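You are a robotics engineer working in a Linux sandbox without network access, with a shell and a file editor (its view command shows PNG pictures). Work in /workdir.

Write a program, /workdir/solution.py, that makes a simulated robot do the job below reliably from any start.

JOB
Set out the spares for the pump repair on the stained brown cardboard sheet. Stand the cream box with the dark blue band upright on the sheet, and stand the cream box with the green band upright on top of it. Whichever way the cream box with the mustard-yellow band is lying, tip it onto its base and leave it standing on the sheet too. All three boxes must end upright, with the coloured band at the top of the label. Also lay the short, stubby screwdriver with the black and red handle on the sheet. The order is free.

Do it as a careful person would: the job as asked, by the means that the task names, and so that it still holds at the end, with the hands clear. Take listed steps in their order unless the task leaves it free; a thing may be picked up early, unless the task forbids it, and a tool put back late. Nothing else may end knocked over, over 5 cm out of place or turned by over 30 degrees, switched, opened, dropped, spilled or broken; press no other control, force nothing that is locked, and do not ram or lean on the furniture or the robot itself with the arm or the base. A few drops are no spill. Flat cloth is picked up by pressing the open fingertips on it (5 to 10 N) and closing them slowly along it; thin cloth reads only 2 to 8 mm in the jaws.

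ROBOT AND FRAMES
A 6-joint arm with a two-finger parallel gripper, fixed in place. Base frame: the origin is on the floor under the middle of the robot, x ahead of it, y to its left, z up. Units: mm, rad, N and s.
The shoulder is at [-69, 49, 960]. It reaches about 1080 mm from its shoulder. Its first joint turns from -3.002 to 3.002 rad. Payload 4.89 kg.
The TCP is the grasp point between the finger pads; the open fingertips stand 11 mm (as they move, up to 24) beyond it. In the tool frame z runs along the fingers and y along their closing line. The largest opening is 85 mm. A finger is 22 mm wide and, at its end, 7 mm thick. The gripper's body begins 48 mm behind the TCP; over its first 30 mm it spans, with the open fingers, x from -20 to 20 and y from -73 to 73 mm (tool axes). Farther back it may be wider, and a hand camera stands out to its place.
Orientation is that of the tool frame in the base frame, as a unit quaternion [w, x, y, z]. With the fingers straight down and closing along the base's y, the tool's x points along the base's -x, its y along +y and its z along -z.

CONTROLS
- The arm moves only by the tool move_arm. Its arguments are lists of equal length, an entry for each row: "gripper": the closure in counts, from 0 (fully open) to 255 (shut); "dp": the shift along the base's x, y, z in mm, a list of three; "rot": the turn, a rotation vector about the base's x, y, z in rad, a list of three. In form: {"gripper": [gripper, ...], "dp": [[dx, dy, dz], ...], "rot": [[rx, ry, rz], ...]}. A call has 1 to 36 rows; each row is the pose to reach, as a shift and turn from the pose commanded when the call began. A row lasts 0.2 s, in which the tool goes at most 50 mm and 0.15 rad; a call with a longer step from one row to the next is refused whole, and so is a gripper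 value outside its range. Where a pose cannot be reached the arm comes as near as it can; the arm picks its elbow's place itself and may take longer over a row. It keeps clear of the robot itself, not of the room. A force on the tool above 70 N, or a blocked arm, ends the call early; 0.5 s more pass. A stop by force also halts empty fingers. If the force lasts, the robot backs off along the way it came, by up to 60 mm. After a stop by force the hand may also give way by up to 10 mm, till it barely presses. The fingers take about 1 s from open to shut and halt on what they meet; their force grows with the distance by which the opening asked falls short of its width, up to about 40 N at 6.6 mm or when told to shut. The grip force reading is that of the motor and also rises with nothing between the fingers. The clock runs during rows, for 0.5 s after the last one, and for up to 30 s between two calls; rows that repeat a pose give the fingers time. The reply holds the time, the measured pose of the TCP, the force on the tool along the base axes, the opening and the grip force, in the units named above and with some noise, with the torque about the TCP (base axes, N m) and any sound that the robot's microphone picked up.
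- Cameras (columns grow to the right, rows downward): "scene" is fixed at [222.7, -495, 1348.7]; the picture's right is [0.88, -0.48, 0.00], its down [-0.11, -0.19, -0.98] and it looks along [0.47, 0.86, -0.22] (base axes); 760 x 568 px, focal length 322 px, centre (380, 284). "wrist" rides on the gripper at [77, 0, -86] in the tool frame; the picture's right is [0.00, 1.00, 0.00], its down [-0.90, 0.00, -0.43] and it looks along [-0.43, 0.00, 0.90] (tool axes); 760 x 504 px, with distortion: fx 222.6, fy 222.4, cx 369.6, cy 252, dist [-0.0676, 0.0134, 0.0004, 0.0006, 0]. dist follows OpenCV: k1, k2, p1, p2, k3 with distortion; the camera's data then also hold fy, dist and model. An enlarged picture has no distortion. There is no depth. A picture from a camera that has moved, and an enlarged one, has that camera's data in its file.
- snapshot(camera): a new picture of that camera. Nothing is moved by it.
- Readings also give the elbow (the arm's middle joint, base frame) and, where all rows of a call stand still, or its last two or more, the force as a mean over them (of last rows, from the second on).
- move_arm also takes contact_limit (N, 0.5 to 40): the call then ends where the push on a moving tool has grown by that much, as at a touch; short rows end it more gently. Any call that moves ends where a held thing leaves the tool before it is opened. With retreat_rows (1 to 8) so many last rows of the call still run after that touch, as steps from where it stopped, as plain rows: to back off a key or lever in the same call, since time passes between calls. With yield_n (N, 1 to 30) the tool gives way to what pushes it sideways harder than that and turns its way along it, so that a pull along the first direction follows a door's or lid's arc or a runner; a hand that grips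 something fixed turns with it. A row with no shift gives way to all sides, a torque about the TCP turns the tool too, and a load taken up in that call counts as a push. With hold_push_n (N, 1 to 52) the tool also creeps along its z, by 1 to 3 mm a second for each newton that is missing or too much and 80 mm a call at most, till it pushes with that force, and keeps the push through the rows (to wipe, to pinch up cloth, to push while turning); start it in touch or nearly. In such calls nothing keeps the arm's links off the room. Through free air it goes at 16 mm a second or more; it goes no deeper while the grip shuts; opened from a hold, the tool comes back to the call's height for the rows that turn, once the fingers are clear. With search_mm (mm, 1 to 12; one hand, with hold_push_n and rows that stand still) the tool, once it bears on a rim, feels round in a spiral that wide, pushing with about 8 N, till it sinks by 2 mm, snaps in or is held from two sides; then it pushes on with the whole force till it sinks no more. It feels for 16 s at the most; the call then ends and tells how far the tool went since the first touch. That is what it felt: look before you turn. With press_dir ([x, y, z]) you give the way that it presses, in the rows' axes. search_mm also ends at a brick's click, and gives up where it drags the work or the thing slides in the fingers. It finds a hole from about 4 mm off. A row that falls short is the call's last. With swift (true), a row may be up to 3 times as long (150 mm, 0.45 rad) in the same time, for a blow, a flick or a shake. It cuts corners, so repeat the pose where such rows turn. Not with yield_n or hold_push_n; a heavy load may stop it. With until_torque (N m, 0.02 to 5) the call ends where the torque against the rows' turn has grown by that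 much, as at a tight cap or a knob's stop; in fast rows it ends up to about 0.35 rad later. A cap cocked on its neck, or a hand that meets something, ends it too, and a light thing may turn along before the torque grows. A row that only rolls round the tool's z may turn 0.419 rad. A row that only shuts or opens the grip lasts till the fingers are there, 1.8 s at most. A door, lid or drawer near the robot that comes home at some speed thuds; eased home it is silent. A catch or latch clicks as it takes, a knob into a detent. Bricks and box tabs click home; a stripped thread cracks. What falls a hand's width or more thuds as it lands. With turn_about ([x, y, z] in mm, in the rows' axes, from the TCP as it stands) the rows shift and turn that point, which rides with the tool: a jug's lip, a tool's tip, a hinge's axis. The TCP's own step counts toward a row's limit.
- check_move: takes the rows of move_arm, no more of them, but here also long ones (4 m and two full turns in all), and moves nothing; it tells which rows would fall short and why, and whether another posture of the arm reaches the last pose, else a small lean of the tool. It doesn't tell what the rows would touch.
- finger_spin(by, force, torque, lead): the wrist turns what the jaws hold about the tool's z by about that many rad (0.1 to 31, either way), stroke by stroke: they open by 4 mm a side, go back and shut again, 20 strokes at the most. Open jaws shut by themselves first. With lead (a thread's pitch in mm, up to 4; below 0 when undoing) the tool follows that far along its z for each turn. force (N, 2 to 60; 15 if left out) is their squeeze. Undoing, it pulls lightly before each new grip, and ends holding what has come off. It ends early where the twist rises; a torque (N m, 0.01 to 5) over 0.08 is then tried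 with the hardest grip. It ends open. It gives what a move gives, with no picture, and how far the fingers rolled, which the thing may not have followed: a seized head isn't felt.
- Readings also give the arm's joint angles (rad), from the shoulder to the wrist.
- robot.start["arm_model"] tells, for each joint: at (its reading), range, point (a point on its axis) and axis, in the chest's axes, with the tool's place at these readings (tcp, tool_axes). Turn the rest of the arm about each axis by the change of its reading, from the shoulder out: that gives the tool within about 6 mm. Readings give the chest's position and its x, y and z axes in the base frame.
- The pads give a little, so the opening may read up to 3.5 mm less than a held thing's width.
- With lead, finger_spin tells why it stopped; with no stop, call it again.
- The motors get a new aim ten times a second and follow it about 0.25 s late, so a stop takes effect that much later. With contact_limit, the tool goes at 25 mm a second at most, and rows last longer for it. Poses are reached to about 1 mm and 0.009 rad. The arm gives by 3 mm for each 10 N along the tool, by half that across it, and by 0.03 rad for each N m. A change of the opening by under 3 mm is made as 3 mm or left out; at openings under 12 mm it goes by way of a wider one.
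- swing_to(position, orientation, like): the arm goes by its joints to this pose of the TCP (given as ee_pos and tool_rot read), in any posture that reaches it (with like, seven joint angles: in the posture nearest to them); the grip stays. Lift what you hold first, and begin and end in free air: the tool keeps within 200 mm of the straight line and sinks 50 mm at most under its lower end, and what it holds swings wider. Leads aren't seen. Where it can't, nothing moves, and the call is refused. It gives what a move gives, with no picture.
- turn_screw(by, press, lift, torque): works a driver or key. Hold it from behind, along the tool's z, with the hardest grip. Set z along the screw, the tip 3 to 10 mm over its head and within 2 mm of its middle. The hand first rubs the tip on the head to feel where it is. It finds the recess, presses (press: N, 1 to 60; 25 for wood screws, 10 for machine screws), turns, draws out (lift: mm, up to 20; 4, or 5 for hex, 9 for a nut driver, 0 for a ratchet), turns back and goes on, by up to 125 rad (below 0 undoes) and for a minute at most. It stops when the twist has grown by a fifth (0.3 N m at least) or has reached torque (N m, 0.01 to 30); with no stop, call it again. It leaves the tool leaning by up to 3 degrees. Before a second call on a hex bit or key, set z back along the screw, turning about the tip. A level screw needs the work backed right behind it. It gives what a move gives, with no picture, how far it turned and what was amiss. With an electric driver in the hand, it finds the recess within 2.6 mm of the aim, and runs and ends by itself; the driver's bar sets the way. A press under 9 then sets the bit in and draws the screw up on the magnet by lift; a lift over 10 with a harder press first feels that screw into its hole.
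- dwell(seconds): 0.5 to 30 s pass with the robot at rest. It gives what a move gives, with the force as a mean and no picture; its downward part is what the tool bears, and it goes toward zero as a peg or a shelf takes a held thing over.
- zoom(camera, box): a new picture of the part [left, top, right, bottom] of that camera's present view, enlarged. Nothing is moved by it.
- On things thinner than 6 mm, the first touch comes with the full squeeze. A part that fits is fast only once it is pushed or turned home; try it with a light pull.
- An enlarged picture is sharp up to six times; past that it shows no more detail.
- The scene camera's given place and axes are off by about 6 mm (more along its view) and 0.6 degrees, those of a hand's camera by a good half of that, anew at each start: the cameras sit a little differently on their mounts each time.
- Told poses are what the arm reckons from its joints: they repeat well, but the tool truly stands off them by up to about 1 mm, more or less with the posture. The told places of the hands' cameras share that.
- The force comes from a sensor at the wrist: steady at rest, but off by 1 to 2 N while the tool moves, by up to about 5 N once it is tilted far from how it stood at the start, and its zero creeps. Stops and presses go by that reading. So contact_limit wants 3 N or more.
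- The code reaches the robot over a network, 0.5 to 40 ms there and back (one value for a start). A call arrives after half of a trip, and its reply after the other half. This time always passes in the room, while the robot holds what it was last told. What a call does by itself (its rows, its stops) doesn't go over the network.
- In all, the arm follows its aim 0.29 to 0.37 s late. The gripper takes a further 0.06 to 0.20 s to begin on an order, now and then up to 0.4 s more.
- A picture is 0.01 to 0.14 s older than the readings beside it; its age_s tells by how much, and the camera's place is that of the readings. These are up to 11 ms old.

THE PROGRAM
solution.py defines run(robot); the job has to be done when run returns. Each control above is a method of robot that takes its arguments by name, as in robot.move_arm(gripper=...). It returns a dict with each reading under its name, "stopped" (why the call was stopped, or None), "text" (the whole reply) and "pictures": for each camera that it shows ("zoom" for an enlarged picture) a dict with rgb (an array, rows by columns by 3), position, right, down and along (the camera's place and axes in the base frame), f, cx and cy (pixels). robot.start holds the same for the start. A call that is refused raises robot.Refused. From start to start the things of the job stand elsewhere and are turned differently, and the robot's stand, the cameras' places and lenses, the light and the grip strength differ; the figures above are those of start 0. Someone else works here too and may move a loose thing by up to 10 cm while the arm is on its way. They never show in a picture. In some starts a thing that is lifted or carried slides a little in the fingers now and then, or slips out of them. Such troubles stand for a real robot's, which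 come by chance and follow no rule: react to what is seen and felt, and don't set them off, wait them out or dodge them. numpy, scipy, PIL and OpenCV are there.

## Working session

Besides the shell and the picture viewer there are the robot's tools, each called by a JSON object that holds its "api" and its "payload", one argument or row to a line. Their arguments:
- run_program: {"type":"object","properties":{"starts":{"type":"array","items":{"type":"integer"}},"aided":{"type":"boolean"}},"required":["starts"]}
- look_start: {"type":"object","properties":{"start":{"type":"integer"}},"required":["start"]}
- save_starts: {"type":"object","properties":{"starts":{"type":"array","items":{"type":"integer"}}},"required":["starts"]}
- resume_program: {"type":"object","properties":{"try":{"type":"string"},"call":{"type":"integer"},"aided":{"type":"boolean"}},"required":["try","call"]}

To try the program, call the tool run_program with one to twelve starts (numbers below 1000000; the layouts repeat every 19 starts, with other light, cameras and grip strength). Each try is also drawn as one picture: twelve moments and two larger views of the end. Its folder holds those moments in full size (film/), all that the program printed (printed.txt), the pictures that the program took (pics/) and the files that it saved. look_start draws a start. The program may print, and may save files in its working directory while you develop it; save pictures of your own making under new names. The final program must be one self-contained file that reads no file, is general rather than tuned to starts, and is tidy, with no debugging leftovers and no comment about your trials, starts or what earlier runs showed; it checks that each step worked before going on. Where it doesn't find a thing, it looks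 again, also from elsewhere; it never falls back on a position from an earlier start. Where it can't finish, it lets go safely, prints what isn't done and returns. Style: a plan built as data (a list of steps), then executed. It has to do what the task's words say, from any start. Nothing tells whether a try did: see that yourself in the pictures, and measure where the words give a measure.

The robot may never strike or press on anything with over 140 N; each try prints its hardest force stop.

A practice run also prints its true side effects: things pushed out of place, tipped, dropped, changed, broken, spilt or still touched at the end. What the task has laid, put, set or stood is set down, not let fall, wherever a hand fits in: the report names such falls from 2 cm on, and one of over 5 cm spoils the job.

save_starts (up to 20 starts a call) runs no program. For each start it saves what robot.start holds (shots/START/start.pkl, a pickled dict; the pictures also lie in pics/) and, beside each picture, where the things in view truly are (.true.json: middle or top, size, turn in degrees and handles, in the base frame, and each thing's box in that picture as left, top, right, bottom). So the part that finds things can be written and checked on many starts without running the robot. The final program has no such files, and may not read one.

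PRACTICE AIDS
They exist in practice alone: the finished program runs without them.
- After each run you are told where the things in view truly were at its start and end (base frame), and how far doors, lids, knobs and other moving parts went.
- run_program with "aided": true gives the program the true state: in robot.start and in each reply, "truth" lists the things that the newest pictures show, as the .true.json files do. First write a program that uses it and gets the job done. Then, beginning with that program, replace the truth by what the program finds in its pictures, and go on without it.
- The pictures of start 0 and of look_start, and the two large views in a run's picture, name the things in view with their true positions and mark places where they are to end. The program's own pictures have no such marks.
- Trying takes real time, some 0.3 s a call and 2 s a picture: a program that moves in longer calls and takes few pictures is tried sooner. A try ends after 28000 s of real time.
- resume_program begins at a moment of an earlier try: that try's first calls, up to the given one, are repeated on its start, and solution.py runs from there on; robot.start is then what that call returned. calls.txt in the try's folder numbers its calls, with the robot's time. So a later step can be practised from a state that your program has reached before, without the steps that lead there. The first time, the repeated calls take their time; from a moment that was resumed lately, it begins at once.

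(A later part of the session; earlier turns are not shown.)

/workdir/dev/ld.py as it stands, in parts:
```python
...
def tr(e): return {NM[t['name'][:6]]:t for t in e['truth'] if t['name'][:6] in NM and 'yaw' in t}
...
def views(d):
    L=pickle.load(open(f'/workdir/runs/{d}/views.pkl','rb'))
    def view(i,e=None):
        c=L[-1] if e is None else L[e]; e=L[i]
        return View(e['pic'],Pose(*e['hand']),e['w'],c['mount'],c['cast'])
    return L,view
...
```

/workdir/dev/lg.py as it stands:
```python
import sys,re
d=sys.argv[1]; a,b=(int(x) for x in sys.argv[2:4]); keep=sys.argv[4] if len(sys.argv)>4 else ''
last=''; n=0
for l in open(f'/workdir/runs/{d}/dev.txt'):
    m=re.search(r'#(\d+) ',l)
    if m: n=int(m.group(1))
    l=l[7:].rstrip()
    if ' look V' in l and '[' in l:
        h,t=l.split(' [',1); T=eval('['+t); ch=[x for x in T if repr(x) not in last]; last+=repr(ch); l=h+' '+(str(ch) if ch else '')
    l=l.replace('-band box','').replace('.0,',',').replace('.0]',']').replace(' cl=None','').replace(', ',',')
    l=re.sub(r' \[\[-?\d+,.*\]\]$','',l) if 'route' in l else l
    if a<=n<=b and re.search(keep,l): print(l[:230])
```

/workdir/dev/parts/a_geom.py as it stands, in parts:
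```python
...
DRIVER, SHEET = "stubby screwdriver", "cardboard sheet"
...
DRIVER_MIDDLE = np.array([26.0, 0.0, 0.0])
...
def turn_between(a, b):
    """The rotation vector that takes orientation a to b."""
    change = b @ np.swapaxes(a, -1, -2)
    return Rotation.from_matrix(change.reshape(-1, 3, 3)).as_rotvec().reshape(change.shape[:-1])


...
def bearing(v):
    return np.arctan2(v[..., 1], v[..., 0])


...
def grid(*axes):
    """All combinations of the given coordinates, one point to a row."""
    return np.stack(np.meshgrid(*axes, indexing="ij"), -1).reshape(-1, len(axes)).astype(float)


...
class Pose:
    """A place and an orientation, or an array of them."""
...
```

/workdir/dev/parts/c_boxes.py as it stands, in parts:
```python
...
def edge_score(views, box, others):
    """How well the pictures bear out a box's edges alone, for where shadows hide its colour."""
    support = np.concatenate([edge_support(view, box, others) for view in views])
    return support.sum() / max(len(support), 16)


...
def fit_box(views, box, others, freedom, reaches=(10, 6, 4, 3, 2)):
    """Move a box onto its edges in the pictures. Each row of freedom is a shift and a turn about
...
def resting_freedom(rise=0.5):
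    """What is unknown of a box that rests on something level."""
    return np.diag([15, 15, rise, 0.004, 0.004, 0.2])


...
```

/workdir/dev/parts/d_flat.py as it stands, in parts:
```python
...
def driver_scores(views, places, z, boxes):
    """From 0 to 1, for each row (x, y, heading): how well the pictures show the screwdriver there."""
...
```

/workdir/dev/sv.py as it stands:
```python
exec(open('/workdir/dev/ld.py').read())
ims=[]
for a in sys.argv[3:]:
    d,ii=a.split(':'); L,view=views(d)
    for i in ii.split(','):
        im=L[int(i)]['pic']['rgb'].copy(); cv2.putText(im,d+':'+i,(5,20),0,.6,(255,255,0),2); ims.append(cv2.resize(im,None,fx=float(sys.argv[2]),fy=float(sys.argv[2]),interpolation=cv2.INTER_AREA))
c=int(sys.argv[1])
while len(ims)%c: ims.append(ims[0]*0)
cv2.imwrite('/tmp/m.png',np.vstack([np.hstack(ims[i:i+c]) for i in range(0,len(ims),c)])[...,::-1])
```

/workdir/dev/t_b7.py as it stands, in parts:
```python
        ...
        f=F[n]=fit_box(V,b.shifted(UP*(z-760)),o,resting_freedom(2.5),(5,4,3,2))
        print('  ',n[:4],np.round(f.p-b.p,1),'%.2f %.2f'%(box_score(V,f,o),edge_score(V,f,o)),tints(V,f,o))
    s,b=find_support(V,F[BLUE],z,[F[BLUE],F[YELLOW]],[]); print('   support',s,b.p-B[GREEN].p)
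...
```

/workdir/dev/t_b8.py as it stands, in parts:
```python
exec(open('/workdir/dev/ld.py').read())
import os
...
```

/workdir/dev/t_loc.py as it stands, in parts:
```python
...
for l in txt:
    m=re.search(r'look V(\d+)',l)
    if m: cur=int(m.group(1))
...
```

View /workdir/runs/017_start13/film.png

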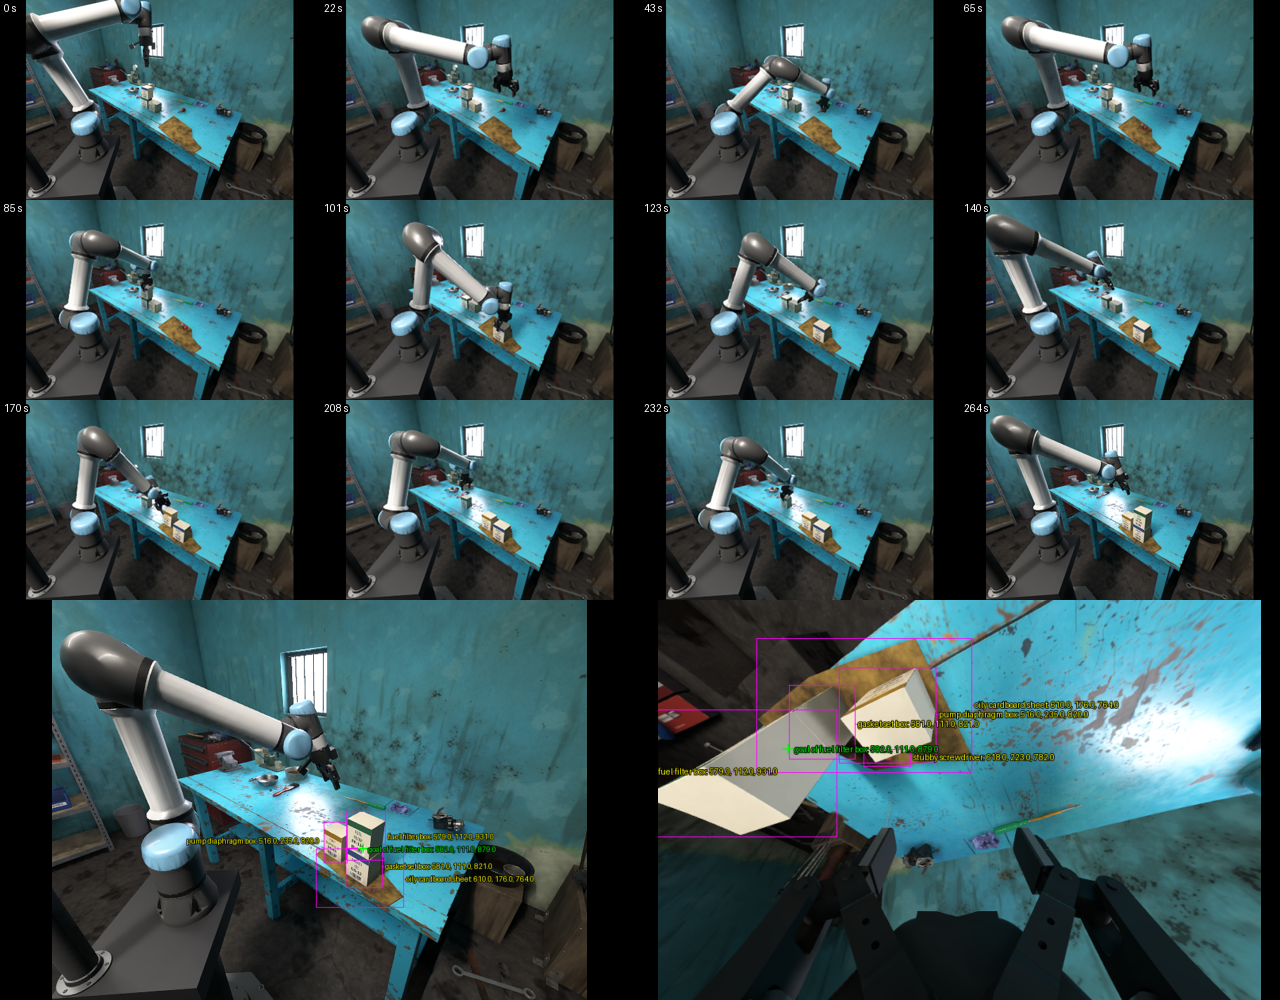

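```bash
cd /workdir; python dev/lg.py 017_start13 56 66 | tail -32; python dev/lg.py 017_start13 94 106; grep -n 'passed its' runs/017_start13/dev.txt | cut -c1-200
```

```text
   #56 look V22 
 = find_boxes [V20,V21,V22] [([415,503,803],0.97),([580,110,820],0.95),([332,585,813],0.95)]
 = name_boxes [{yellow: ([415.2,503.3,803.3] x[-0,0,-1] z[0.68,-0.74,-0]),green: ([332.4,585.5,812.8] x[0.71,-0.71,-0] z[-0,-0,1]),blue: ([579.8,110,820.1] x[0.64,-0.77,0] z[-0,0,1])},[]]
 = find_driver ([630.6,198.8,777.6] x[-0.5,0.87,0] z[0,0,1])
 = track_sheet ([0,-0.1,0] x[1,0,0] z[0,0,1])
> advance [yellow,cardboard sheet]
> take [yellow,[<220 poses>,<arr>]]
 = choose_grip [([-35.9,0,35.9] x[-0.71,0,-0.71] z[0.71,0,-0.71]),([520.1,230,818.6] x[0.64,-0.77,0] z[0,0,1])]
 = route to ([475.3,437.9,892.5] x[-0.48,0.52,0.71] z[-0.48,0.52,-0.71]) reach 21 gap 45 height 120..259
   #57 t=123.2 rows=19 p=[475.5,438.6,892.7] F=[1.9,-1.1,0.8] w=85.2/0.2 q7=0.995
   #58 look V23 
 = locate yellow [-2.5,2.5,-0] -0.003 score 0.98
   #59 t=124.5 rows=2 p=[462.4,450.7,878.5] F=[1.5,-0.9,0.7] w=85.2/0.0 q7=1.023
   #60 t=127.4 rows=11 cl=5 p=[437.1,479.4,839.4] F=[1.5,-0.8,0.2] w=85.2/0.0 q7=1.112
   #61 look V24 
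   #62 t=129.2 rows=3 p=[437.2,479.3,839.6] F=[1.6,-0.9,0.9] w=68.8/8.2 q7=1.112
   #63 t=131.2 rows=4 p=[437.4,479.4,877.7] F=[1.7,-0.8,0.9] w=66.0/0.1 q7=1.112 ['stopped in row 4: the held thing left the tool; the commanded pose is ']
> free_hand []
> let_go []
   #64 t=132.9 rows=3 p=[437.4,479.4,877.8] F=[1.8,-0.8,0.7] w=84.0/0.0 q7=1.112
   #65 t=134.8 rows=6 p=[473,440,931.3] F=[1.6,-1.3,0.6] w=84.0/0.1 q7=1.009
> survey []
 = route to ([384.1,418.6,1031.4] x[-0.83,-0.32,-0.45] z[0.42,0.16,-0.89]) reach 21 gap 77 height 158..259
   #66 t=140.0 rows=19 p=[383.6,418.8,1031] F=[1.3,-1.6,-0.7] w=84.0/0.0 q7=0.339
   #94 look V35 
 = find_boxes [V33,V34,V35] [([515,234,818],0.96),([580,110,820],0.96),([332,585,813],0.96)]
 = name_boxes [{yellow: ([515.2,233.7,817.9] x[0.64,-0.77,0] z[-0,0,1]),green: ([332.4,585.3,813.1] x[0.7,-0.71,-0] z[-0,-0,1]),blue: ([580,109.8,820.1] x[0.64,-0.77,0] z[-0,0,1])},[]]
 = find_driver ([631,198.3,777.6] x[-0.5,0.87,0] z[0,0,1])
 = track_sheet ([0,0,0] x[1,0,0] z[0,0,1])
> advance [green,blue]
> take [green,[<2 poses>,[0,30]]]
 = choose_grip [([-0,0,35] x[1,0,0] z[0,0,-1]),([580,109.8,928.6] x[0.64,-0.77,0] z[-0,0,1])]
 = route to ([332.4,585.3,923.6] x[0.7,-0.71,-0] z[0,0,-1]) reach 18 gap 45 height 154..320
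   #95 t=197.0 rows=19 p=[332.3,585.6,923.6] F=[-0.3,-0.3,0.3] w=85.2/0.0 q7=-1.421
   #96 look V36 
 = locate green [1,0.1,-0.1] 0.000 score 0.96
   #97 t=198.2 rows=2 p=[333.5,585,903.4] F=[0.7,0.1,-0.1] w=84.9/0.1 q7=-1.428
   #98 t=201.2 rows=11 cl=5 p=[333.7,585,848.5] F=[0.3,0.6,0.2] w=84.9/0.1 q7=-1.433
   #99 look V37 
   #100 t=202.8 rows=3 p=[333.8,585,848.6] F=[0.4,0.8,0.5] w=69.1/7.1 q7=-1.433
   #101 t=204.5 rows=4 p=[333.1,585.3,887] F=[0,0.2,0.7] w=70.7/0.1 q7=-1.433 ['stops so far: 1,the hardest at 70 N','stopped in row 4: the force on the tool passed its limit at 70 N (the ']
> free_hand []
> let_go []
   #102 t=206.5 rows=3 p=[333.2,585.3,886] F=[0.1,0.3,0.2] w=84.9/0.1 q7=-1.433 ['stops so far: 1,the hardest at 70 N']
   #103 t=208.2 rows=5 p=[333.1,584.8,960.5] F=[0.2,0,-0.2] w=84.9/0.1 q7=-1.433 ['stops so far: 1,the hardest at 70 N']
> survey []
 = route to ([384.7,418.6,1031.4] x[-0.83,-0.31,-0.45] z[0.42,0.16,-0.89]) reach 21 gap 81 height 190..259
   #104 t=213.9 rows=22 p=[384.7,418.7,1031.4] F=[1,-1.6,-0.7] w=84.9/0.0 q7=0.335 ['stops so far: 1,the hardest at 70 N']
   #105 look V38 [('fuel f',[328,586,815],-45,0)]
 = route to ([527.4,293.7,1160.2] x[-0.84,-0.53,-0.15] z[0.13,0.08,-0.99]) reach 13 gap 166 height 259..385
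   #106 t=217.1 rows=9 p=[527.1,293.9,1161.2] F=[0.2,-0.3,-0.4] w=84.9/0.0 q7=-0.262 ['stops so far: 1,the hardest at 70 N']
199:  46.5    #101 t=204.5 rows=4 cl=None p=[333.1, 585.3, 887.0] F=[0.0, 0.2, 0.7] w=70.7/0.1 q7=-1.433 ['stops so far: 1, the hardest at 70 N', 'stopped in row 4: the force on the tool passed its li
```

```bash
cd /workdir; for s in 6 14 15; do echo == $s; python dev/lg.py 017_start$s 8 26 | grep -A14 -m1 'choose_grip' ; done; echo == 9;  python dev/lg.py 017_start9 0 200 | grep -B12 -A3 'free_hand'
```

```text
== 6
 = choose_grip [([-0,0,8] x[1,0,0] z[0,0,-1]),([589.9,160,779.5] x[-0.5,0.87,0] z[0,0,1])]
 = route to ([605.8,513.6,857.5] x[-0.45,-0.89,0] z[-0,-0,-1]) reach 26 gap 62 height 89..244
   #20 t=59.3 rows=24 p=[605.5,513.9,856.9] F=[0.1,0.1,0.2] w=52.4/0.0 q7=-0.536
   #21 look V9 
 = find_driver ([605.6,513.2,774.5] x[-0.32,-0.95,0] z[0,0,1])
   #22 t=60.5 rows=2 p=[605.2,512.7,857.8] F=[-0.1,0.1,0] w=52.4/0.0 q7=-0.672
   #23 look V10 
 = find_driver ([605.6,513.2,774.5] x[-0.32,-0.95,0] z[0,0,1])
   #24 t=61.8 rows=2 p=[605.7,513.7,836.9] F=[0.3,0,-0.2] w=52.4/0.0 q7=-0.677
   #25 t=64.7 rows=11 cl=5 p=[606.1,513.3,782.7] F=[-0.1,-0.1,0.2] w=52.4/0.0 q7=-0.677
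   #26 look V11 [('stubby',[618,581,776],-119,0)]
> free_hand []
> let_go []
== 14
 = choose_grip [([-0,0,8] x[-1,0,-0] z[0,0,-1]),([660,160.2,782.3] x[-0.5,0.87,0] z[0,0,1])]
 = route to ([606,541.4,860.3] x[-0.95,0.32,-0] z[0,-0,-1]) reach 23 gap 62 height 89..310
   #11 t=42.5 rows=15 p=[605.6,541.3,859.5] F=[-0.6,-0.2,0.4] w=52.3/0.1 q7=0.922
   #12 look V5 
 = find_driver ([606.5,541.9,777.3] x[0.97,-0.24,0] z[0,0,1])
   #13 t=43.6 rows=2 p=[606.4,541.4,840.7] F=[-0.1,-0.1,1.3] w=52.3/0.0 q7=0.848
   #14 t=46.7 rows=12 cl=5 p=[607.2,541.9,785.3] F=[0,0.3,0.8] w=52.3/0.1 q7=0.852
   #15 look V6 
   #16 t=48.4 rows=3 p=[607.2,542,785.5] F=[-0.1,0.2,0.5] w=35.5/10.0 q7=0.852
   #17 t=49.8 rows=3 p=[607.2,542,785.5] F=[-0.1,0.2,0.3] w=39.6/0.0 q7=0.852
   #18 t=51.4 rows=3 p=[607.2,542.1,785.6] F=[-0.5,-0.2,0.6] w=35.5/20.7 q7=0.852
   #19 t=52.9 rows=4 p=[607.1,542.1,823.6] F=[0.1,-0.2,-1.1] w=35.5/21.2 q7=0.852
> set_down [cardboard sheet,([1700,1260,16.5] x[-0.5,0.87,0] z[0,0,1])]
> carry [cardboard sheet,([1700,1260,16.5] x[-0.5,0.87,0] z[0,0,1])]
   #20 look V7 [('stubby',[631,537,815],-13,1)]
== 15
 = choose_grip [([-0,0,8] x[1,0,0] z[0,0,-1]),([629.9,200,782.4] x[-0.5,0.87,0] z[0,0,1])]
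 = route to ([663.3,475.8,860.4] x[-0.6,0.8,0] z[-0,0,-1]) reach 22 gap 62 height 89..316
   #11 t=36.6 rows=13 p=[663.9,474.8,859.7] F=[0,0,0.5] w=52.5/0.0 q7=1.426
   #12 look V5 
 = find_driver ([664.3,476.8,777.4] x[-0.53,0.85,0] z[0,0,1])
   #13 t=37.9 rows=2 p=[664.4,477,840.3] F=[-0.5,0.1,0.5] w=52.5/0.1 q7=1.497
   #14 t=40.8 rows=11 cl=5 p=[664,477,785.9] F=[-0.3,0.3,0.6] w=52.5/0.0 q7=1.499
   #15 look V6 [('stubby',[718,467,776],116,0)]
> free_hand []
> let_go []
   #16 t=42.5 rows=3 p=[663.9,477.1,786] F=[-0.1,0.2,0.2] w=70.5/0.0 q7=1.501
   #17 t=44.3 rows=6 p=[663.6,476.8,860.9] F=[-0.4,-0.1,-0.4] w=70.5/0.0 q7=1.501
> survey []
 = route to ([526.6,294.8,1162.4] x[-0.84,-0.53,-0.15] z[0.13,0.08,-0.99]) reach 33 gap 55 height 84..380
   #18 t=49.1 rows=18 p=[526.5,294.8,1162.3] F=[0.5,0.2,-0.2] w=85.2/0.0 q7=-0.262
== 9
 = find_driver ([621.4,349.3,780.1] x[-0.55,0.83,0] z[0,0,1])
 = track_sheet ([0,0,0] x[1,0,0] z[0,0,1])
> advance [yellow,cardboard sheet]
> take [yellow,[<220 poses>,<arr>]]
 = choose_grip [([-35.9,0,35.9] x[-0.71,0,-0.71] z[0.71,0,-0.71]),([520.1,359.8,821.1] x[0.5,-0.87,0] z[0,0,1])]
 = route to ([474.5,579.5,895] x[-0.47,0.53,0.71] z[-0.47,0.53,-0.71]) reach 26 gap 45 height 120..312
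   #57 t=123.7 rows=21 p=[474.6,579.7,894.5] F=[-1.4,-2.5,0.6] w=85.1/0.1 q7=1.265
   #58 look V23 
 = locate yellow [1.3,0.4,-0] 0.005 score 0.95
   #59 t=124.9 rows=2 p=[466,590.2,881.2] F=[-1.2,-2.9,0.5] w=85.1/0.1 q7=1.292
   #60 t=128.0 rows=12 cl=5 p=[440.8,619.3,842] F=[-1.2,-2.9,0.5] w=85.1/0.0 q7=1.368
   #61 look V24 
> free_hand []
> let_go []
   #62 t=130.0 rows=6 p=[475.8,580.3,895.3] F=[-1.2,-2.6,-0.3] w=85.1/0.2 q7=1.265
> survey []
--
   #91 look V36 
 = find_boxes [V34,V35,V36] [([520,361,821],0.97),([333,728,815],0.96),([589,251,822],0.95)]
 = name_boxes [{yellow: ([519.7,361.3,820.6] x[0.5,-0.86,0] z[-0,0,1]),green: ([332.9,728.4,815.2] x[0.71,-0.7,-0] z[-0,-0,1]),blue: ([589.1,251.2,821.9] x[0.5,-0.87,0] z[-0,0,1])},[]]
 = find_driver ([621.1,349.5,780.1] x[-0.53,0.85,0] z[0,0,1])
 = track_sheet ([0,0,0] x[1,0,0] z[0,0,1])
> advance [green,blue]
> take [green,[<2 poses>,[0,30]]]
 = choose_grip [([-0,0,35] x[1,0,0] z[0,0,-1]),([589.1,251.2,931.1] x[0.5,-0.87,0] z[-0,0,1])]
 = route to ([332.9,728.4,926.1] x[0.71,-0.7,-0] z[0,0,-1]) reach 26 gap 45 height 154..314
   #92 t=191.3 rows=19 p=[332.7,728.1,926.1] F=[0,-0.8,0.4] w=85.1/0.0 q7=-1.318
   #93 look V37 [('fuel f',[358,679,815],-46,0)]
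 = locate green [0,2.6,0] 0.020 score 0.10
> free_hand []
> let_go []
   #94 t=193.3 rows=6 p=[332.6,728.3,1001.1] F=[-0.1,-0.6,0.1] w=85.1/0.1 q7=-1.318
> survey []
```

```bash
cd /workdir; python dev/lg.py 017_start14 20 60 | grep -B14 -A2 -m1 free_hand;  python dev/lg.py 017_start14 20 60 'look|advance|find_driver'; python dev/lg.py 017_start9 61 72 | grep -v route; python dev/lg.py 017_start15 30 140 | grep -B8 -A12 'left the tool'; python dev/sv.py 2 0.8 017_start9:23,24
```

```text
   #20 look V7 [('stubby',[631,537,815],-13,1)]
   #22 look V8 [('stubby',[645,312,819],76,1)]
   #24 look V9 [('stubby',[647,182,820],121,1)]
   #27 look V10 [('stubby',[646,182,782],122,1)]
   #31 look V11 
   #33 look V12 
   #35 look V13 
 = find_driver ([661.3,160,779.8] x[-0.57,0.82,0] z[0,0,1])
> advance [blue,cardboard sheet]
   #37 look V14 
   #40 look V15 
   #45 look V16 [('gasket',[378,540,963],-45,0)]
   #47 look V17 [('gasket',[533,165,861],-50,0)]
   #49 look V18 [('gasket',[619,71,861],-50,0)]
   #52 look V19 [('gasket',[619,72,822],-50,0)]
   #56 look V20 [('gasket',[619,72,821],-50,1)]
   #58 look V21 
   #60 look V22 
 = find_driver ([657.7,156.8,779.8] x[-0.52,0.86,0] z[0,0,1])
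> advance [yellow,cardboard sheet]
   #61 look V24 
> free_hand []
> let_go []
   #62 t=130.0 rows=6 p=[475.8,580.3,895.3] F=[-1.2,-2.6,-0.3] w=85.1/0.2 q7=1.265
> survey []
   #63 t=135.5 rows=21 p=[315.4,506.5,1086.3] F=[0.1,-1.3,-0.8] w=85.1/0.1 q7=0.34
   #64 look V25 
   #65 t=138.4 rows=8 p=[503.4,420.7,1163.7] F=[-0.1,-0.9,-0.6] w=85.1/0.0 q7=-0.241
   #66 look V26 
   #67 t=141.4 rows=8 p=[583.2,256.2,1092.7] F=[0,-0.7,-0.5] w=85.1/0.0 q7=-0.604
   #68 look V27 
 = find_boxes [V25,V26,V27] [([415,646,806],0.95),([589,251,822],0.95),([333,729,815],0.94)]
 = name_boxes [{yellow: ([415.4,646,805.8] x[-0,-0,-1] z[0.67,-0.74,-0]),blue: ([589.1,250.9,822.4] x[0.5,-0.87,0] z[-0,0,1]),green: ([333.4,728.6,814.6] x[0.71,-0.7,-0] z[-0,-0,1])},[]]
 = find_driver ([621.4,349.7,780.1] x[-0.55,0.83,0] z[0,0,1])
 = track_sheet ([0,0,0] x[1,0,0] z[0,0,1])
> advance [yellow,cardboard sheet]
> take [yellow,[<220 poses>,<arr>]]
 = choose_grip [([-35.9,0,35.9] x[0.71,0,0.71] z[0.71,0,-0.71]),([520.1,359.8,821.1] x[0.5,-0.87,0] z[0,0,1])]
   #69 t=148.5 rows=18 p=[475.3,580.2,895.1] F=[-1.1,-2.8,0.4] w=85.1/0.1 q7=-1.868
   #70 look V28 
 = locate yellow [0,-0.6,-0.1] -0.004 score 0.90
   #71 t=149.7 rows=2 p=[464.6,589.5,880.6] F=[-1.5,-3.1,0.5] w=85.1/0.1 q7=-1.845
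   #72 t=152.6 rows=11 cl=5 p=[439.9,618.5,841.8] F=[-1.8,-2.7,0.7] w=85.1/0.0 q7=-1.765
   #78 t=159.5 rows=3 p=[438.4,477.5,842.4] F=[-0.7,0.2,0.8] w=72.8/0.1 q7=1.107
   #79 t=161.2 rows=3 p=[438.5,477.3,842.6] F=[-0.6,-0.3,1.6] w=68.8/9.4 q7=1.105
   #80 t=162.6 rows=4 p=[438.4,477.7,880.3] F=[-0.6,0.1,0] w=68.8/9.8 q7=1.107
> set_down [cardboard sheet,([1560,1320,55] x[0.5,-0.87,0] z[0,0,1])]
> carry [cardboard sheet,([1560,1320,55] x[0.5,-0.87,0] z[0,0,1])]
   #81 look V30 [('pump d',[421,498,819],-48,89)]
 = held [-26.3,-0.4,68.2] was [-0,-0,50.7] turned [-0.001,0.014,-0.001] score 0.98 box at [417.9,499.4,813.5]
 = route to ([486.7,278.5,887.5] x[-0.35,0.6,-0.72] z[0.36,-0.62,-0.7]) reach 60 gap 19 height 7..49
   #82 t=166.7 rows=20 p=[441.9,350.5,941.8] F=[-0.7,0.3,0.3] w=66.0/0.0 q7=1.424 ['stopped in row 11: the held thing left the tool; the commanded pose is']
> free_hand []
> let_go []
   #83 t=168.3 rows=3 p=[441.9,350.6,941.7] F=[-0.4,0.3,0.3] w=84.0/0.0 q7=1.424
   #84 t=170.1 rows=6 p=[445.8,354.4,1016.4] F=[-0.3,0.3,0.1] w=84.0/0.0 q7=1.428
> survey []
 = route to ([383.7,419.1,1033.6] x[-0.83,-0.32,-0.45] z[0.42,0.16,-0.89]) reach 20 gap 149 height 231..259
   #85 t=174.6 rows=16 p=[384,419,1034.1] F=[0.9,-0.8,-0.7] w=84.0/0.1 q7=0.335
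   #86 look V31 [('pump d',[447,344,805],-76,90)]
 = route to ([526.6,294.9,1162.4] x[-0.84,-0.53,-0.15] z[0.13,0.08,-0.99]) reach 13 gap 166 height 259..384
   #87 t=177.6 rows=9 p=[526.7,294.8,1162.2] F=[-0.3,0.2,-0.3] w=84.0/0.0 q7=-0.26
   #88 look V32 
 = route to ([589.9,124.6,1098.6] x[-0.69,-0.66,-0.31] z[0.22,0.21,-0.95]) reach 19 gap 210 height 320..384
```

View /tmp/m.png

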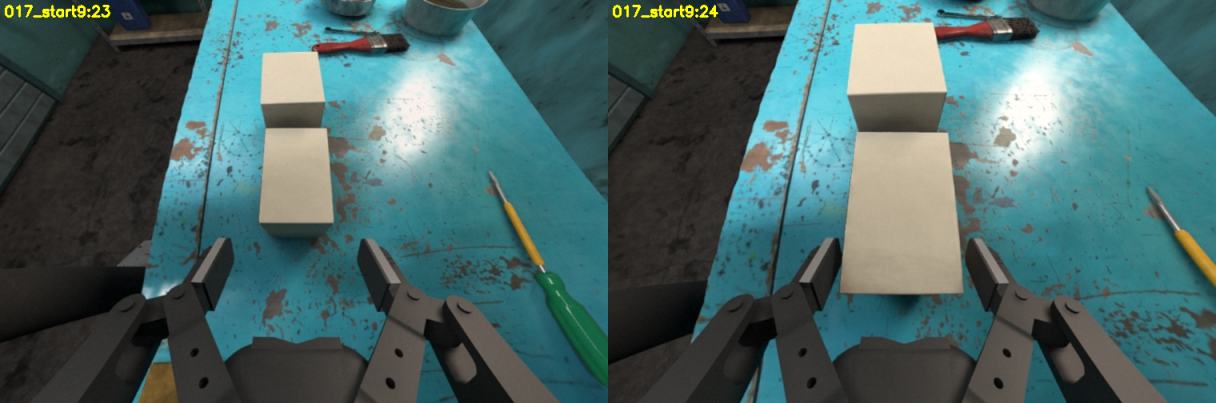

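```bash
cd /workdir; cat > dev/t_s1.py <<'E'
exec(open('/workdir/dev/ld.py').read())
import re
for d in sys.argv[1:]:
    L,view=views(d); lines=open(f'/workdir/runs/{d}/dev.txt').read().split('\n'); name=None
    for k,l in enumerate(lines):
        m=re.search(r'> take \[(.*?),',l)
        if m: name=m.group(1)
        m=re.search(r'look V(\d+)',l)
        if m and 'cl=5' in lines[k-1]:
            i=int(m.group(1)); v=view(i); th={n:Pose(*p) for n,p in L[i]['things'].items()}
            was=th[name]; o=[p for n,p in th.items() if n not in (name,DRIVER)]
            T={}
            for e in L[:i+1]: T.update(tr(e))
            if name==DRIVER:
                places = np.r_[was.p[:2], bearing(was.R[:, 0])] + grid([-3, 0, 3], [-3, 0, 3], [0])
                print(d,i,name[:5],'true off %.0f'%np.linalg.norm((was.out(DRIVER_MIDDLE)-T[name]['centre'])[:2]),'%.2f'%driver_scores([v], places, was.p[2], o).max())
            else:
                out=[]
                for r in ((10,6,4,3,2),(5,3,2)):
                    now=fit_box([v],was,o,resting_freedom(),r); out+=['|',np.round(now.p-was.p,1),'%.2f %.2f'%(turn_between(was.R,now.R)[2],edge_score([v],now,o))]
                print(d,i,name[:5],'true off %.0f'%np.linalg.norm((was.p-T[name]['centre'])[:2]),'asis %.2f'%edge_score([v],was,o),*out)
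E
python dev/t_s1.py 017_start6 017_start9 017_start10 017_start13 017_start14 017_start15; python dev/lg.py 017_start14 60 200 | grep -B14 -A2 -m1 free_hand
```

```text
017_start6 11 stubb true off 95 0.00
017_start6 16 stubb true off 2 0.88
017_start6 25 blue- true off 1 asis 0.96 | [ 0.3 -0.3  0. ] 0.00 0.98 | [ 0.3 -0.3  0. ] 0.00 0.98
017_start6 34 yello true off 5 asis 0.90 | [-0.4 -0.6 -0. ] 0.02 0.89 | [-0.4 -0.6 -0. ] 0.02 0.89
017_start6 44 stubb true off 1 0.89
017_start6 52 green true off 2 asis 0.99 | [-0.  -0.2  0. ] -0.00 0.97 | [ 0.  -0.1  0. ] 0.00 0.99
017_start9 6 stubb true off 1 0.75
017_start9 15 blue- true off 1 asis 0.76 | [ 0.4  0.  -0. ] 0.01 0.87 | [ 0.4  0.  -0. ] 0.01 0.87
017_start9 24 yello true off 1 asis 0.75 | [-1.2  0.   0. ] 0.00 0.57 | [-1.2  0.   0. ] 0.00 0.57
017_start9 29 yello true off 1 asis 0.58 | [-0.8  2.6 -0. ] -0.01 0.81 | [ 0.2  0.4 -0. ] -0.01 0.59
017_start9 42 green true off 1 asis 0.87 | [ 1.5  0.8 -0. ] -0.00 0.79 | [ 1.5  0.8 -0. ] -0.00 0.79
017_start10 6 stubb true off 1 0.84
017_start10 15 blue- true off 1 asis 0.99 | [ 0.  -0.2 -0. ] -0.01 0.98 | [ 0.1 -0.1 -0. ] -0.01 0.98
017_start10 28 yello true off 3 asis 0.99 | [ 0.4 -0.   0. ] 0.01 0.99 | [ 0.5 -0.   0. ] 0.00 0.99
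017_start10 36 green true off 1 asis 1.00 | [ 0.3 -0.3 -0. ] -0.00 0.99 | [ 0.3 -0.3 -0. ] -0.00 0.99
017_start13 6 stubb true off 2 0.89
017_start13 15 blue- true off 2 asis 0.99 | [-0.1  0.1 -0. ] -0.00 0.99 | [-0.1  0.1 -0. ] -0.00 0.99
017_start13 24 yello true off 2 asis 0.99 | [-0.2 -0.2 -0.1] -0.01 1.00 | [-0.2 -0.2 -0.1] -0.01 1.00
017_start13 29 yello true off 0 asis 0.90 | [-0.7 -0.2 -0. ] 0.03 0.94 | [-0.7 -0.2 -0. ] 0.03 0.94
017_start13 37 green true off 2 asis 0.96 | [ 0.1  0.8 -0. ] -0.01 0.92 | [ 0.1  0.8 -0. ] -0.01 0.92
017_start13 42 green true off 3 asis 0.98 | [-0.5  0.1 -0. ] 0.03 0.96 | [-0.6 -0.3 -0. ] 0.02 0.96
017_start14 6 stubb true off 2 0.74
017_start14 15 blue- true off 1 asis 1.00 | [ 0.3  0.1 -0. ] 0.00 1.00 | [ 0.3  0.1 -0. ] 0.00 1.00
017_start14 24 yello true off 2 asis 1.00 | [-0.3 -0.1 -0.1] 0.01 0.99 | [-0.3 -0.1 -0.1] 0.01 0.99
017_start14 34 stubb true off 3 0.31
017_start14 39 stubb true off 44 0.67
017_start14 47 green true off 2 asis 1.00 | [0.6 0.  0. ] 0.01 1.00 | [0.5 0.  0. ] 0.01 1.00
017_start15 6 stubb true off 75 0.00
017_start15 11 stubb true off 2 0.75
017_start15 20 blue- true off 3 asis 0.97 | [ 0.2  0.2 -0. ] 0.01 0.97 | [ 0.2  0.2 -0. ] 0.01 0.97
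017_start15 29 yello true off 1 asis 0.83 | [-1.2 -0.6 -0. ] 0.00 0.77 | [-0.2  0.2 -0. ] 0.01 0.82
017_start15 35 yello true off 2 asis 0.89 | [ 0.5  1.  -0. ] -0.01 0.74 | [-0.5  0.  -0. ] -0.01 0.78
017_start15 43 green true off 1 asis 0.94 | [ 1.2  0.5 -0. ] 0.00 0.80 | [-0.2 -0.9 -0. ] 0.00 0.81
> advance [stubby screwdriver,cardboard sheet]
> take [stubby screwdriver,[<220 poses>,<arr>]]
 = choose_grip [([-0,3.7,13.2] x[1,0,0] z[0,-0.27,-0.96]),([630,230.2,782.3] x[0.5,-0.87,0] z[0,0,1])]
 = route to ([678.4,180.5,867.8] x[0.52,-0.86,0] z[-0.23,-0.14,-0.96]) reach 24 gap 29 height 84..319
   #86 t=177.2 rows=20 p=[678.7,180.5,868.3] F=[0,-0.2,0.5] w=52.3/0.0 q7=-1.983
   #87 look V32 
 = find_driver ([663.6,160.7,782.3] x[-0.53,0.85,0] z[0,0,1])
 = choose_grip [([2.3,-4,14.6] x[-0.99,-0.04,0.14] z[-0.15,0.26,-0.95]),([660,170.2,782.3] x[-0.64,0.77,0] z[0,0,1])]
   #88 t=178.5 rows=2 p=[676.3,185.1,868.2] F=[-1.2,-0.1,0.7] w=52.3/0.2 q7=-1.967
   #89 look V33 
 = find_driver ([661.6,160.7,782.3] x[-0.5,0.87,0] z[0,0,1])
   #90 t=179.8 rows=2 p=[672,179.7,849] F=[-1,-0.1,0.2] w=52.3/0.0 q7=-1.93
   #91 t=182.6 rows=11 cl=5 p=[664.5,164.6,797.2] F=[-0.5,0,-0.1] w=52.3/0.0 q7=-1.946
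   #92 look V34 
> free_hand []
> let_go []
   #93 t=184.4 rows=3 p=[664.5,164.6,797.2] F=[-0.7,0.6,0.2] w=70.3/0.1 q7=-1.946
```

```bash
cd /workdir; python dev/lg.py 017_start14 78 118 | grep -v 'route\|track_sheet (\[0,0,0' | cut -c1-200; python dev/sv.py 3 0.66 017_start14:10,30,32,34,38,39
```

```text
   #78 t=158.2 rows=3 p=[529.2,216.3,857.6] F=[-0.3,0,-0.5] w=85.2/0.1 q7=1.578
   #79 t=159.8 rows=5 p=[500.1,266,906.9] F=[0.9,0,-0.5] w=85.2/0.2 q7=1.744
> survey []
   #80 t=164.3 rows=16 p=[347.5,370.5,1003] F=[1.5,-0.1,0.9] w=85.2/0.1 q7=0.386
   #81 look V29 [('pump d',[547,183,820],-61,1)]
   #82 t=167.7 rows=11 p=[563.2,257.9,1162.8] F=[0.9,-0.7,0.6] w=85.2/0.0 q7=-0.25
   #83 look V30 
   #84 t=170.6 rows=8 p=[609.5,83.9,1097.6] F=[0.4,-0.7,1.5] w=85.2/0.1 q7=-0.621
   #85 look V31 
 = find_boxes [V29,V30,V31] [([368,551,816],0.96),([620,71,823],0.94),([548,183,821],0.92)]
 = name_boxes [{green: ([368,551.2,816.3] x[0.71,-0.71,-0] z[0,-0,1]),blue: ([619.7,71.3,823] x[0.64,-0.77,0] z[-0,0,1]),yellow: ([547.9,182.8,821] x[0.5,-0.87,0] z[-0,0,1])},[]]
 = find_driver ([658.1,168.2,779.8] x[0.52,-0.86,0] z[0,0,1])
 = track_sheet ([0,-0.2,0] x[1,0,0] z[0,0,1])
> advance [stubby screwdriver,cardboard sheet]
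> take [stubby screwdriver,[<220 poses>,<arr>]]
 = choose_grip [([-0,3.7,13.2] x[1,0,0] z[0,-0.27,-0.96]),([630,230.2,782.3] x[0.5,-0.87,0] z[0,0,1])]
   #86 t=177.2 rows=20 p=[678.7,180.5,868.3] F=[0,-0.2,0.5] w=52.3/0.0 q7=-1.983
   #87 look V32 
 = find_driver ([663.6,160.7,782.3] x[-0.53,0.85,0] z[0,0,1])
 = choose_grip [([2.3,-4,14.6] x[-0.99,-0.04,0.14] z[-0.15,0.26,-0.95]),([660,170.2,782.3] x[-0.64,0.77,0] z[0,0,1])]
   #88 t=178.5 rows=2 p=[676.3,185.1,868.2] F=[-1.2,-0.1,0.7] w=52.3/0.2 q7=-1.967
   #89 look V33 
 = find_driver ([661.6,160.7,782.3] x[-0.5,0.87,0] z[0,0,1])
   #90 t=179.8 rows=2 p=[672,179.7,849] F=[-1,-0.1,0.2] w=52.3/0.0 q7=-1.93
   #91 t=182.6 rows=11 cl=5 p=[664.5,164.6,797.2] F=[-0.5,0,-0.1] w=52.3/0.0 q7=-1.946
   #92 look V34 
> free_hand []
> let_go []
   #93 t=184.4 rows=3 p=[664.5,164.6,797.2] F=[-0.7,0.6,0.2] w=70.3/0.1 q7=-1.946
   #94 t=186.2 rows=6 p=[675.9,184.2,868.3] F=[-0.9,0.6,-0.3] w=70.3/0.1 q7=-1.92
> survey []
   #95 t=191.6 rows=21 p=[609.7,84,1098.9] F=[0.5,-0.8,1.5] w=85.2/0.2 q7=-0.623
   #96 look V35 
   #97 t=194.6 rows=8 p=[562.5,257.7,1162] F=[0.9,-0.8,1.5] w=85.2/0.0 q7=-0.248
   #98 look V36 
   #99 t=198.0 rows=11 p=[347.6,370.1,1003.1] F=[2.6,-0.1,1.8] w=85.2/0.0 q7=0.384
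   #100 look V37 
 = find_boxes [V35,V36,V37] [([368,551,816],0.96),([620,71,823],0.95),([548,183,821],0.91)]
 = name_boxes [{green: ([367.9,551.5,816.3] x[0.71,-0.71,-0] z[0,-0,1]),blue: ([619.7,71.2,823] x[0.64,-0.77,0] z[-0,0,1]),yellow: ([548,182.7,821.1] x[0.5,-0.87,0] z[-0,0,1])},[]]
 = find_driver ([655.9,167,779.8] x[0.52,-0.85,0] z[0,0,1])
 = track_sheet ([-0,0.1,0] x[1,-0,0] z[0,0,1])
> advance [stubby screwdriver,cardboard sheet]
> take [stubby screwdriver,[<220 poses>,<arr>]]
 = choose_grip [([-0,3.7,13.2] x[-1,-0,-0] z[0,-0.27,-0.96]),([630,230.2,782.3] x[0.5,-0.87,0] z[0,0,1])]
   #101 t=205.0 rows=21 p=[676.2,179.3,867.3] F=[-0.7,0.5,0.3] w=52.3/0.1 q7=1.155
   #102 look V38 
 = find_driver ([655.8,166.5,782.3] x[0.55,-0.83,0] z[0,0,1])
   #103 t=206.2 rows=2 p=[670.8,176.7,848.9] F=[-0.6,-0.3,0.2] w=52.3/0.1 q7=1.119
   #104 t=209.3 rows=12 cl=5 p=[659,168.5,795.3] F=[-1.3,0.3,0.7] w=52.3/0.0 q7=1.108
   #105 look V39 
   #106 t=211.0 rows=3 p=[659.1,168.5,795.3] F=[-1.1,0.5,0.5] w=36.5/13.4 q7=1.108
   #107 t=212.4 rows=3 p=[659.1,168.5,795.3] F=[-1.5,0.1,0.6] w=40.3/0.0 q7=1.108
   #108 t=214.7 rows=3 p=[659.1,168.5,795.4] F=[-1.4,0.1,0.7] w=36.5/16.1 q7=1.108
   #109 t=216.1 rows=4 p=[659,168.5,834.1] F=[-0.2,0.1,-0.5] w=36.5/16.0 q7=1.108
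> set_down [cardboard sheet,([1670,1330,16.5] x[0.5,-0.87,0] z[0,0,1])]
> carry [cardboard sheet,([1670,1330,16.5] x[0.5,-0.87,0] z[0,0,1])]
   #110 look V40 [('pump d',[547,184,820],-61,1),('stubby',[646,182,821],123,1)]
 = track_sheet ([1.2,8.9,0] x[1,-0.01,0] z[0,0,1])
   #111 t=219.1 rows=7 p=[633.4,231.9,833.5] F=[-0.5,0.2,-0.7] w=36.5/15.9 q7=1.253
   #112 look V41 [('stubby',[621,247,820],120,0)]
 = track_sheet ([2.2,5.5,0] x[1,-0,0] z[0,0,1])
   #113 t=220.0 rows=1 p=[633.3,231.8,826.6] F=[-0.9,0.9,-0.8] w=36.5/15.8 q7=1.262
   #114 t=223.2 rows=15 cl=4 p=[632.8,232.3,794.8] F=[-0.4,0.6,0.7] w=36.5/16.1 q7=1.262 ['stopped in row 13: the force on the tool changed by as much as was ask']
   #115 look V42 [('stubby',[620,247,782],119,0)]
> let_go []
   #116 t=225.1 rows=3 p=[632.7,232.3,794.8] F=[-0.8,0.3,0.3] w=54.5/0.1 q7=1.262
   #117 t=226.9 rows=6 p=[650.7,242.2,867.5] F=[-1.3,0.9,-0.3] w=54.5/0.1 q7=1.271
> survey []
   #118 t=232.0 rows=19 p=[609.2,84.3,1097.7] F=[0.5,-0.2,1.2] w=85.2/0.1 q7=-0.627
```

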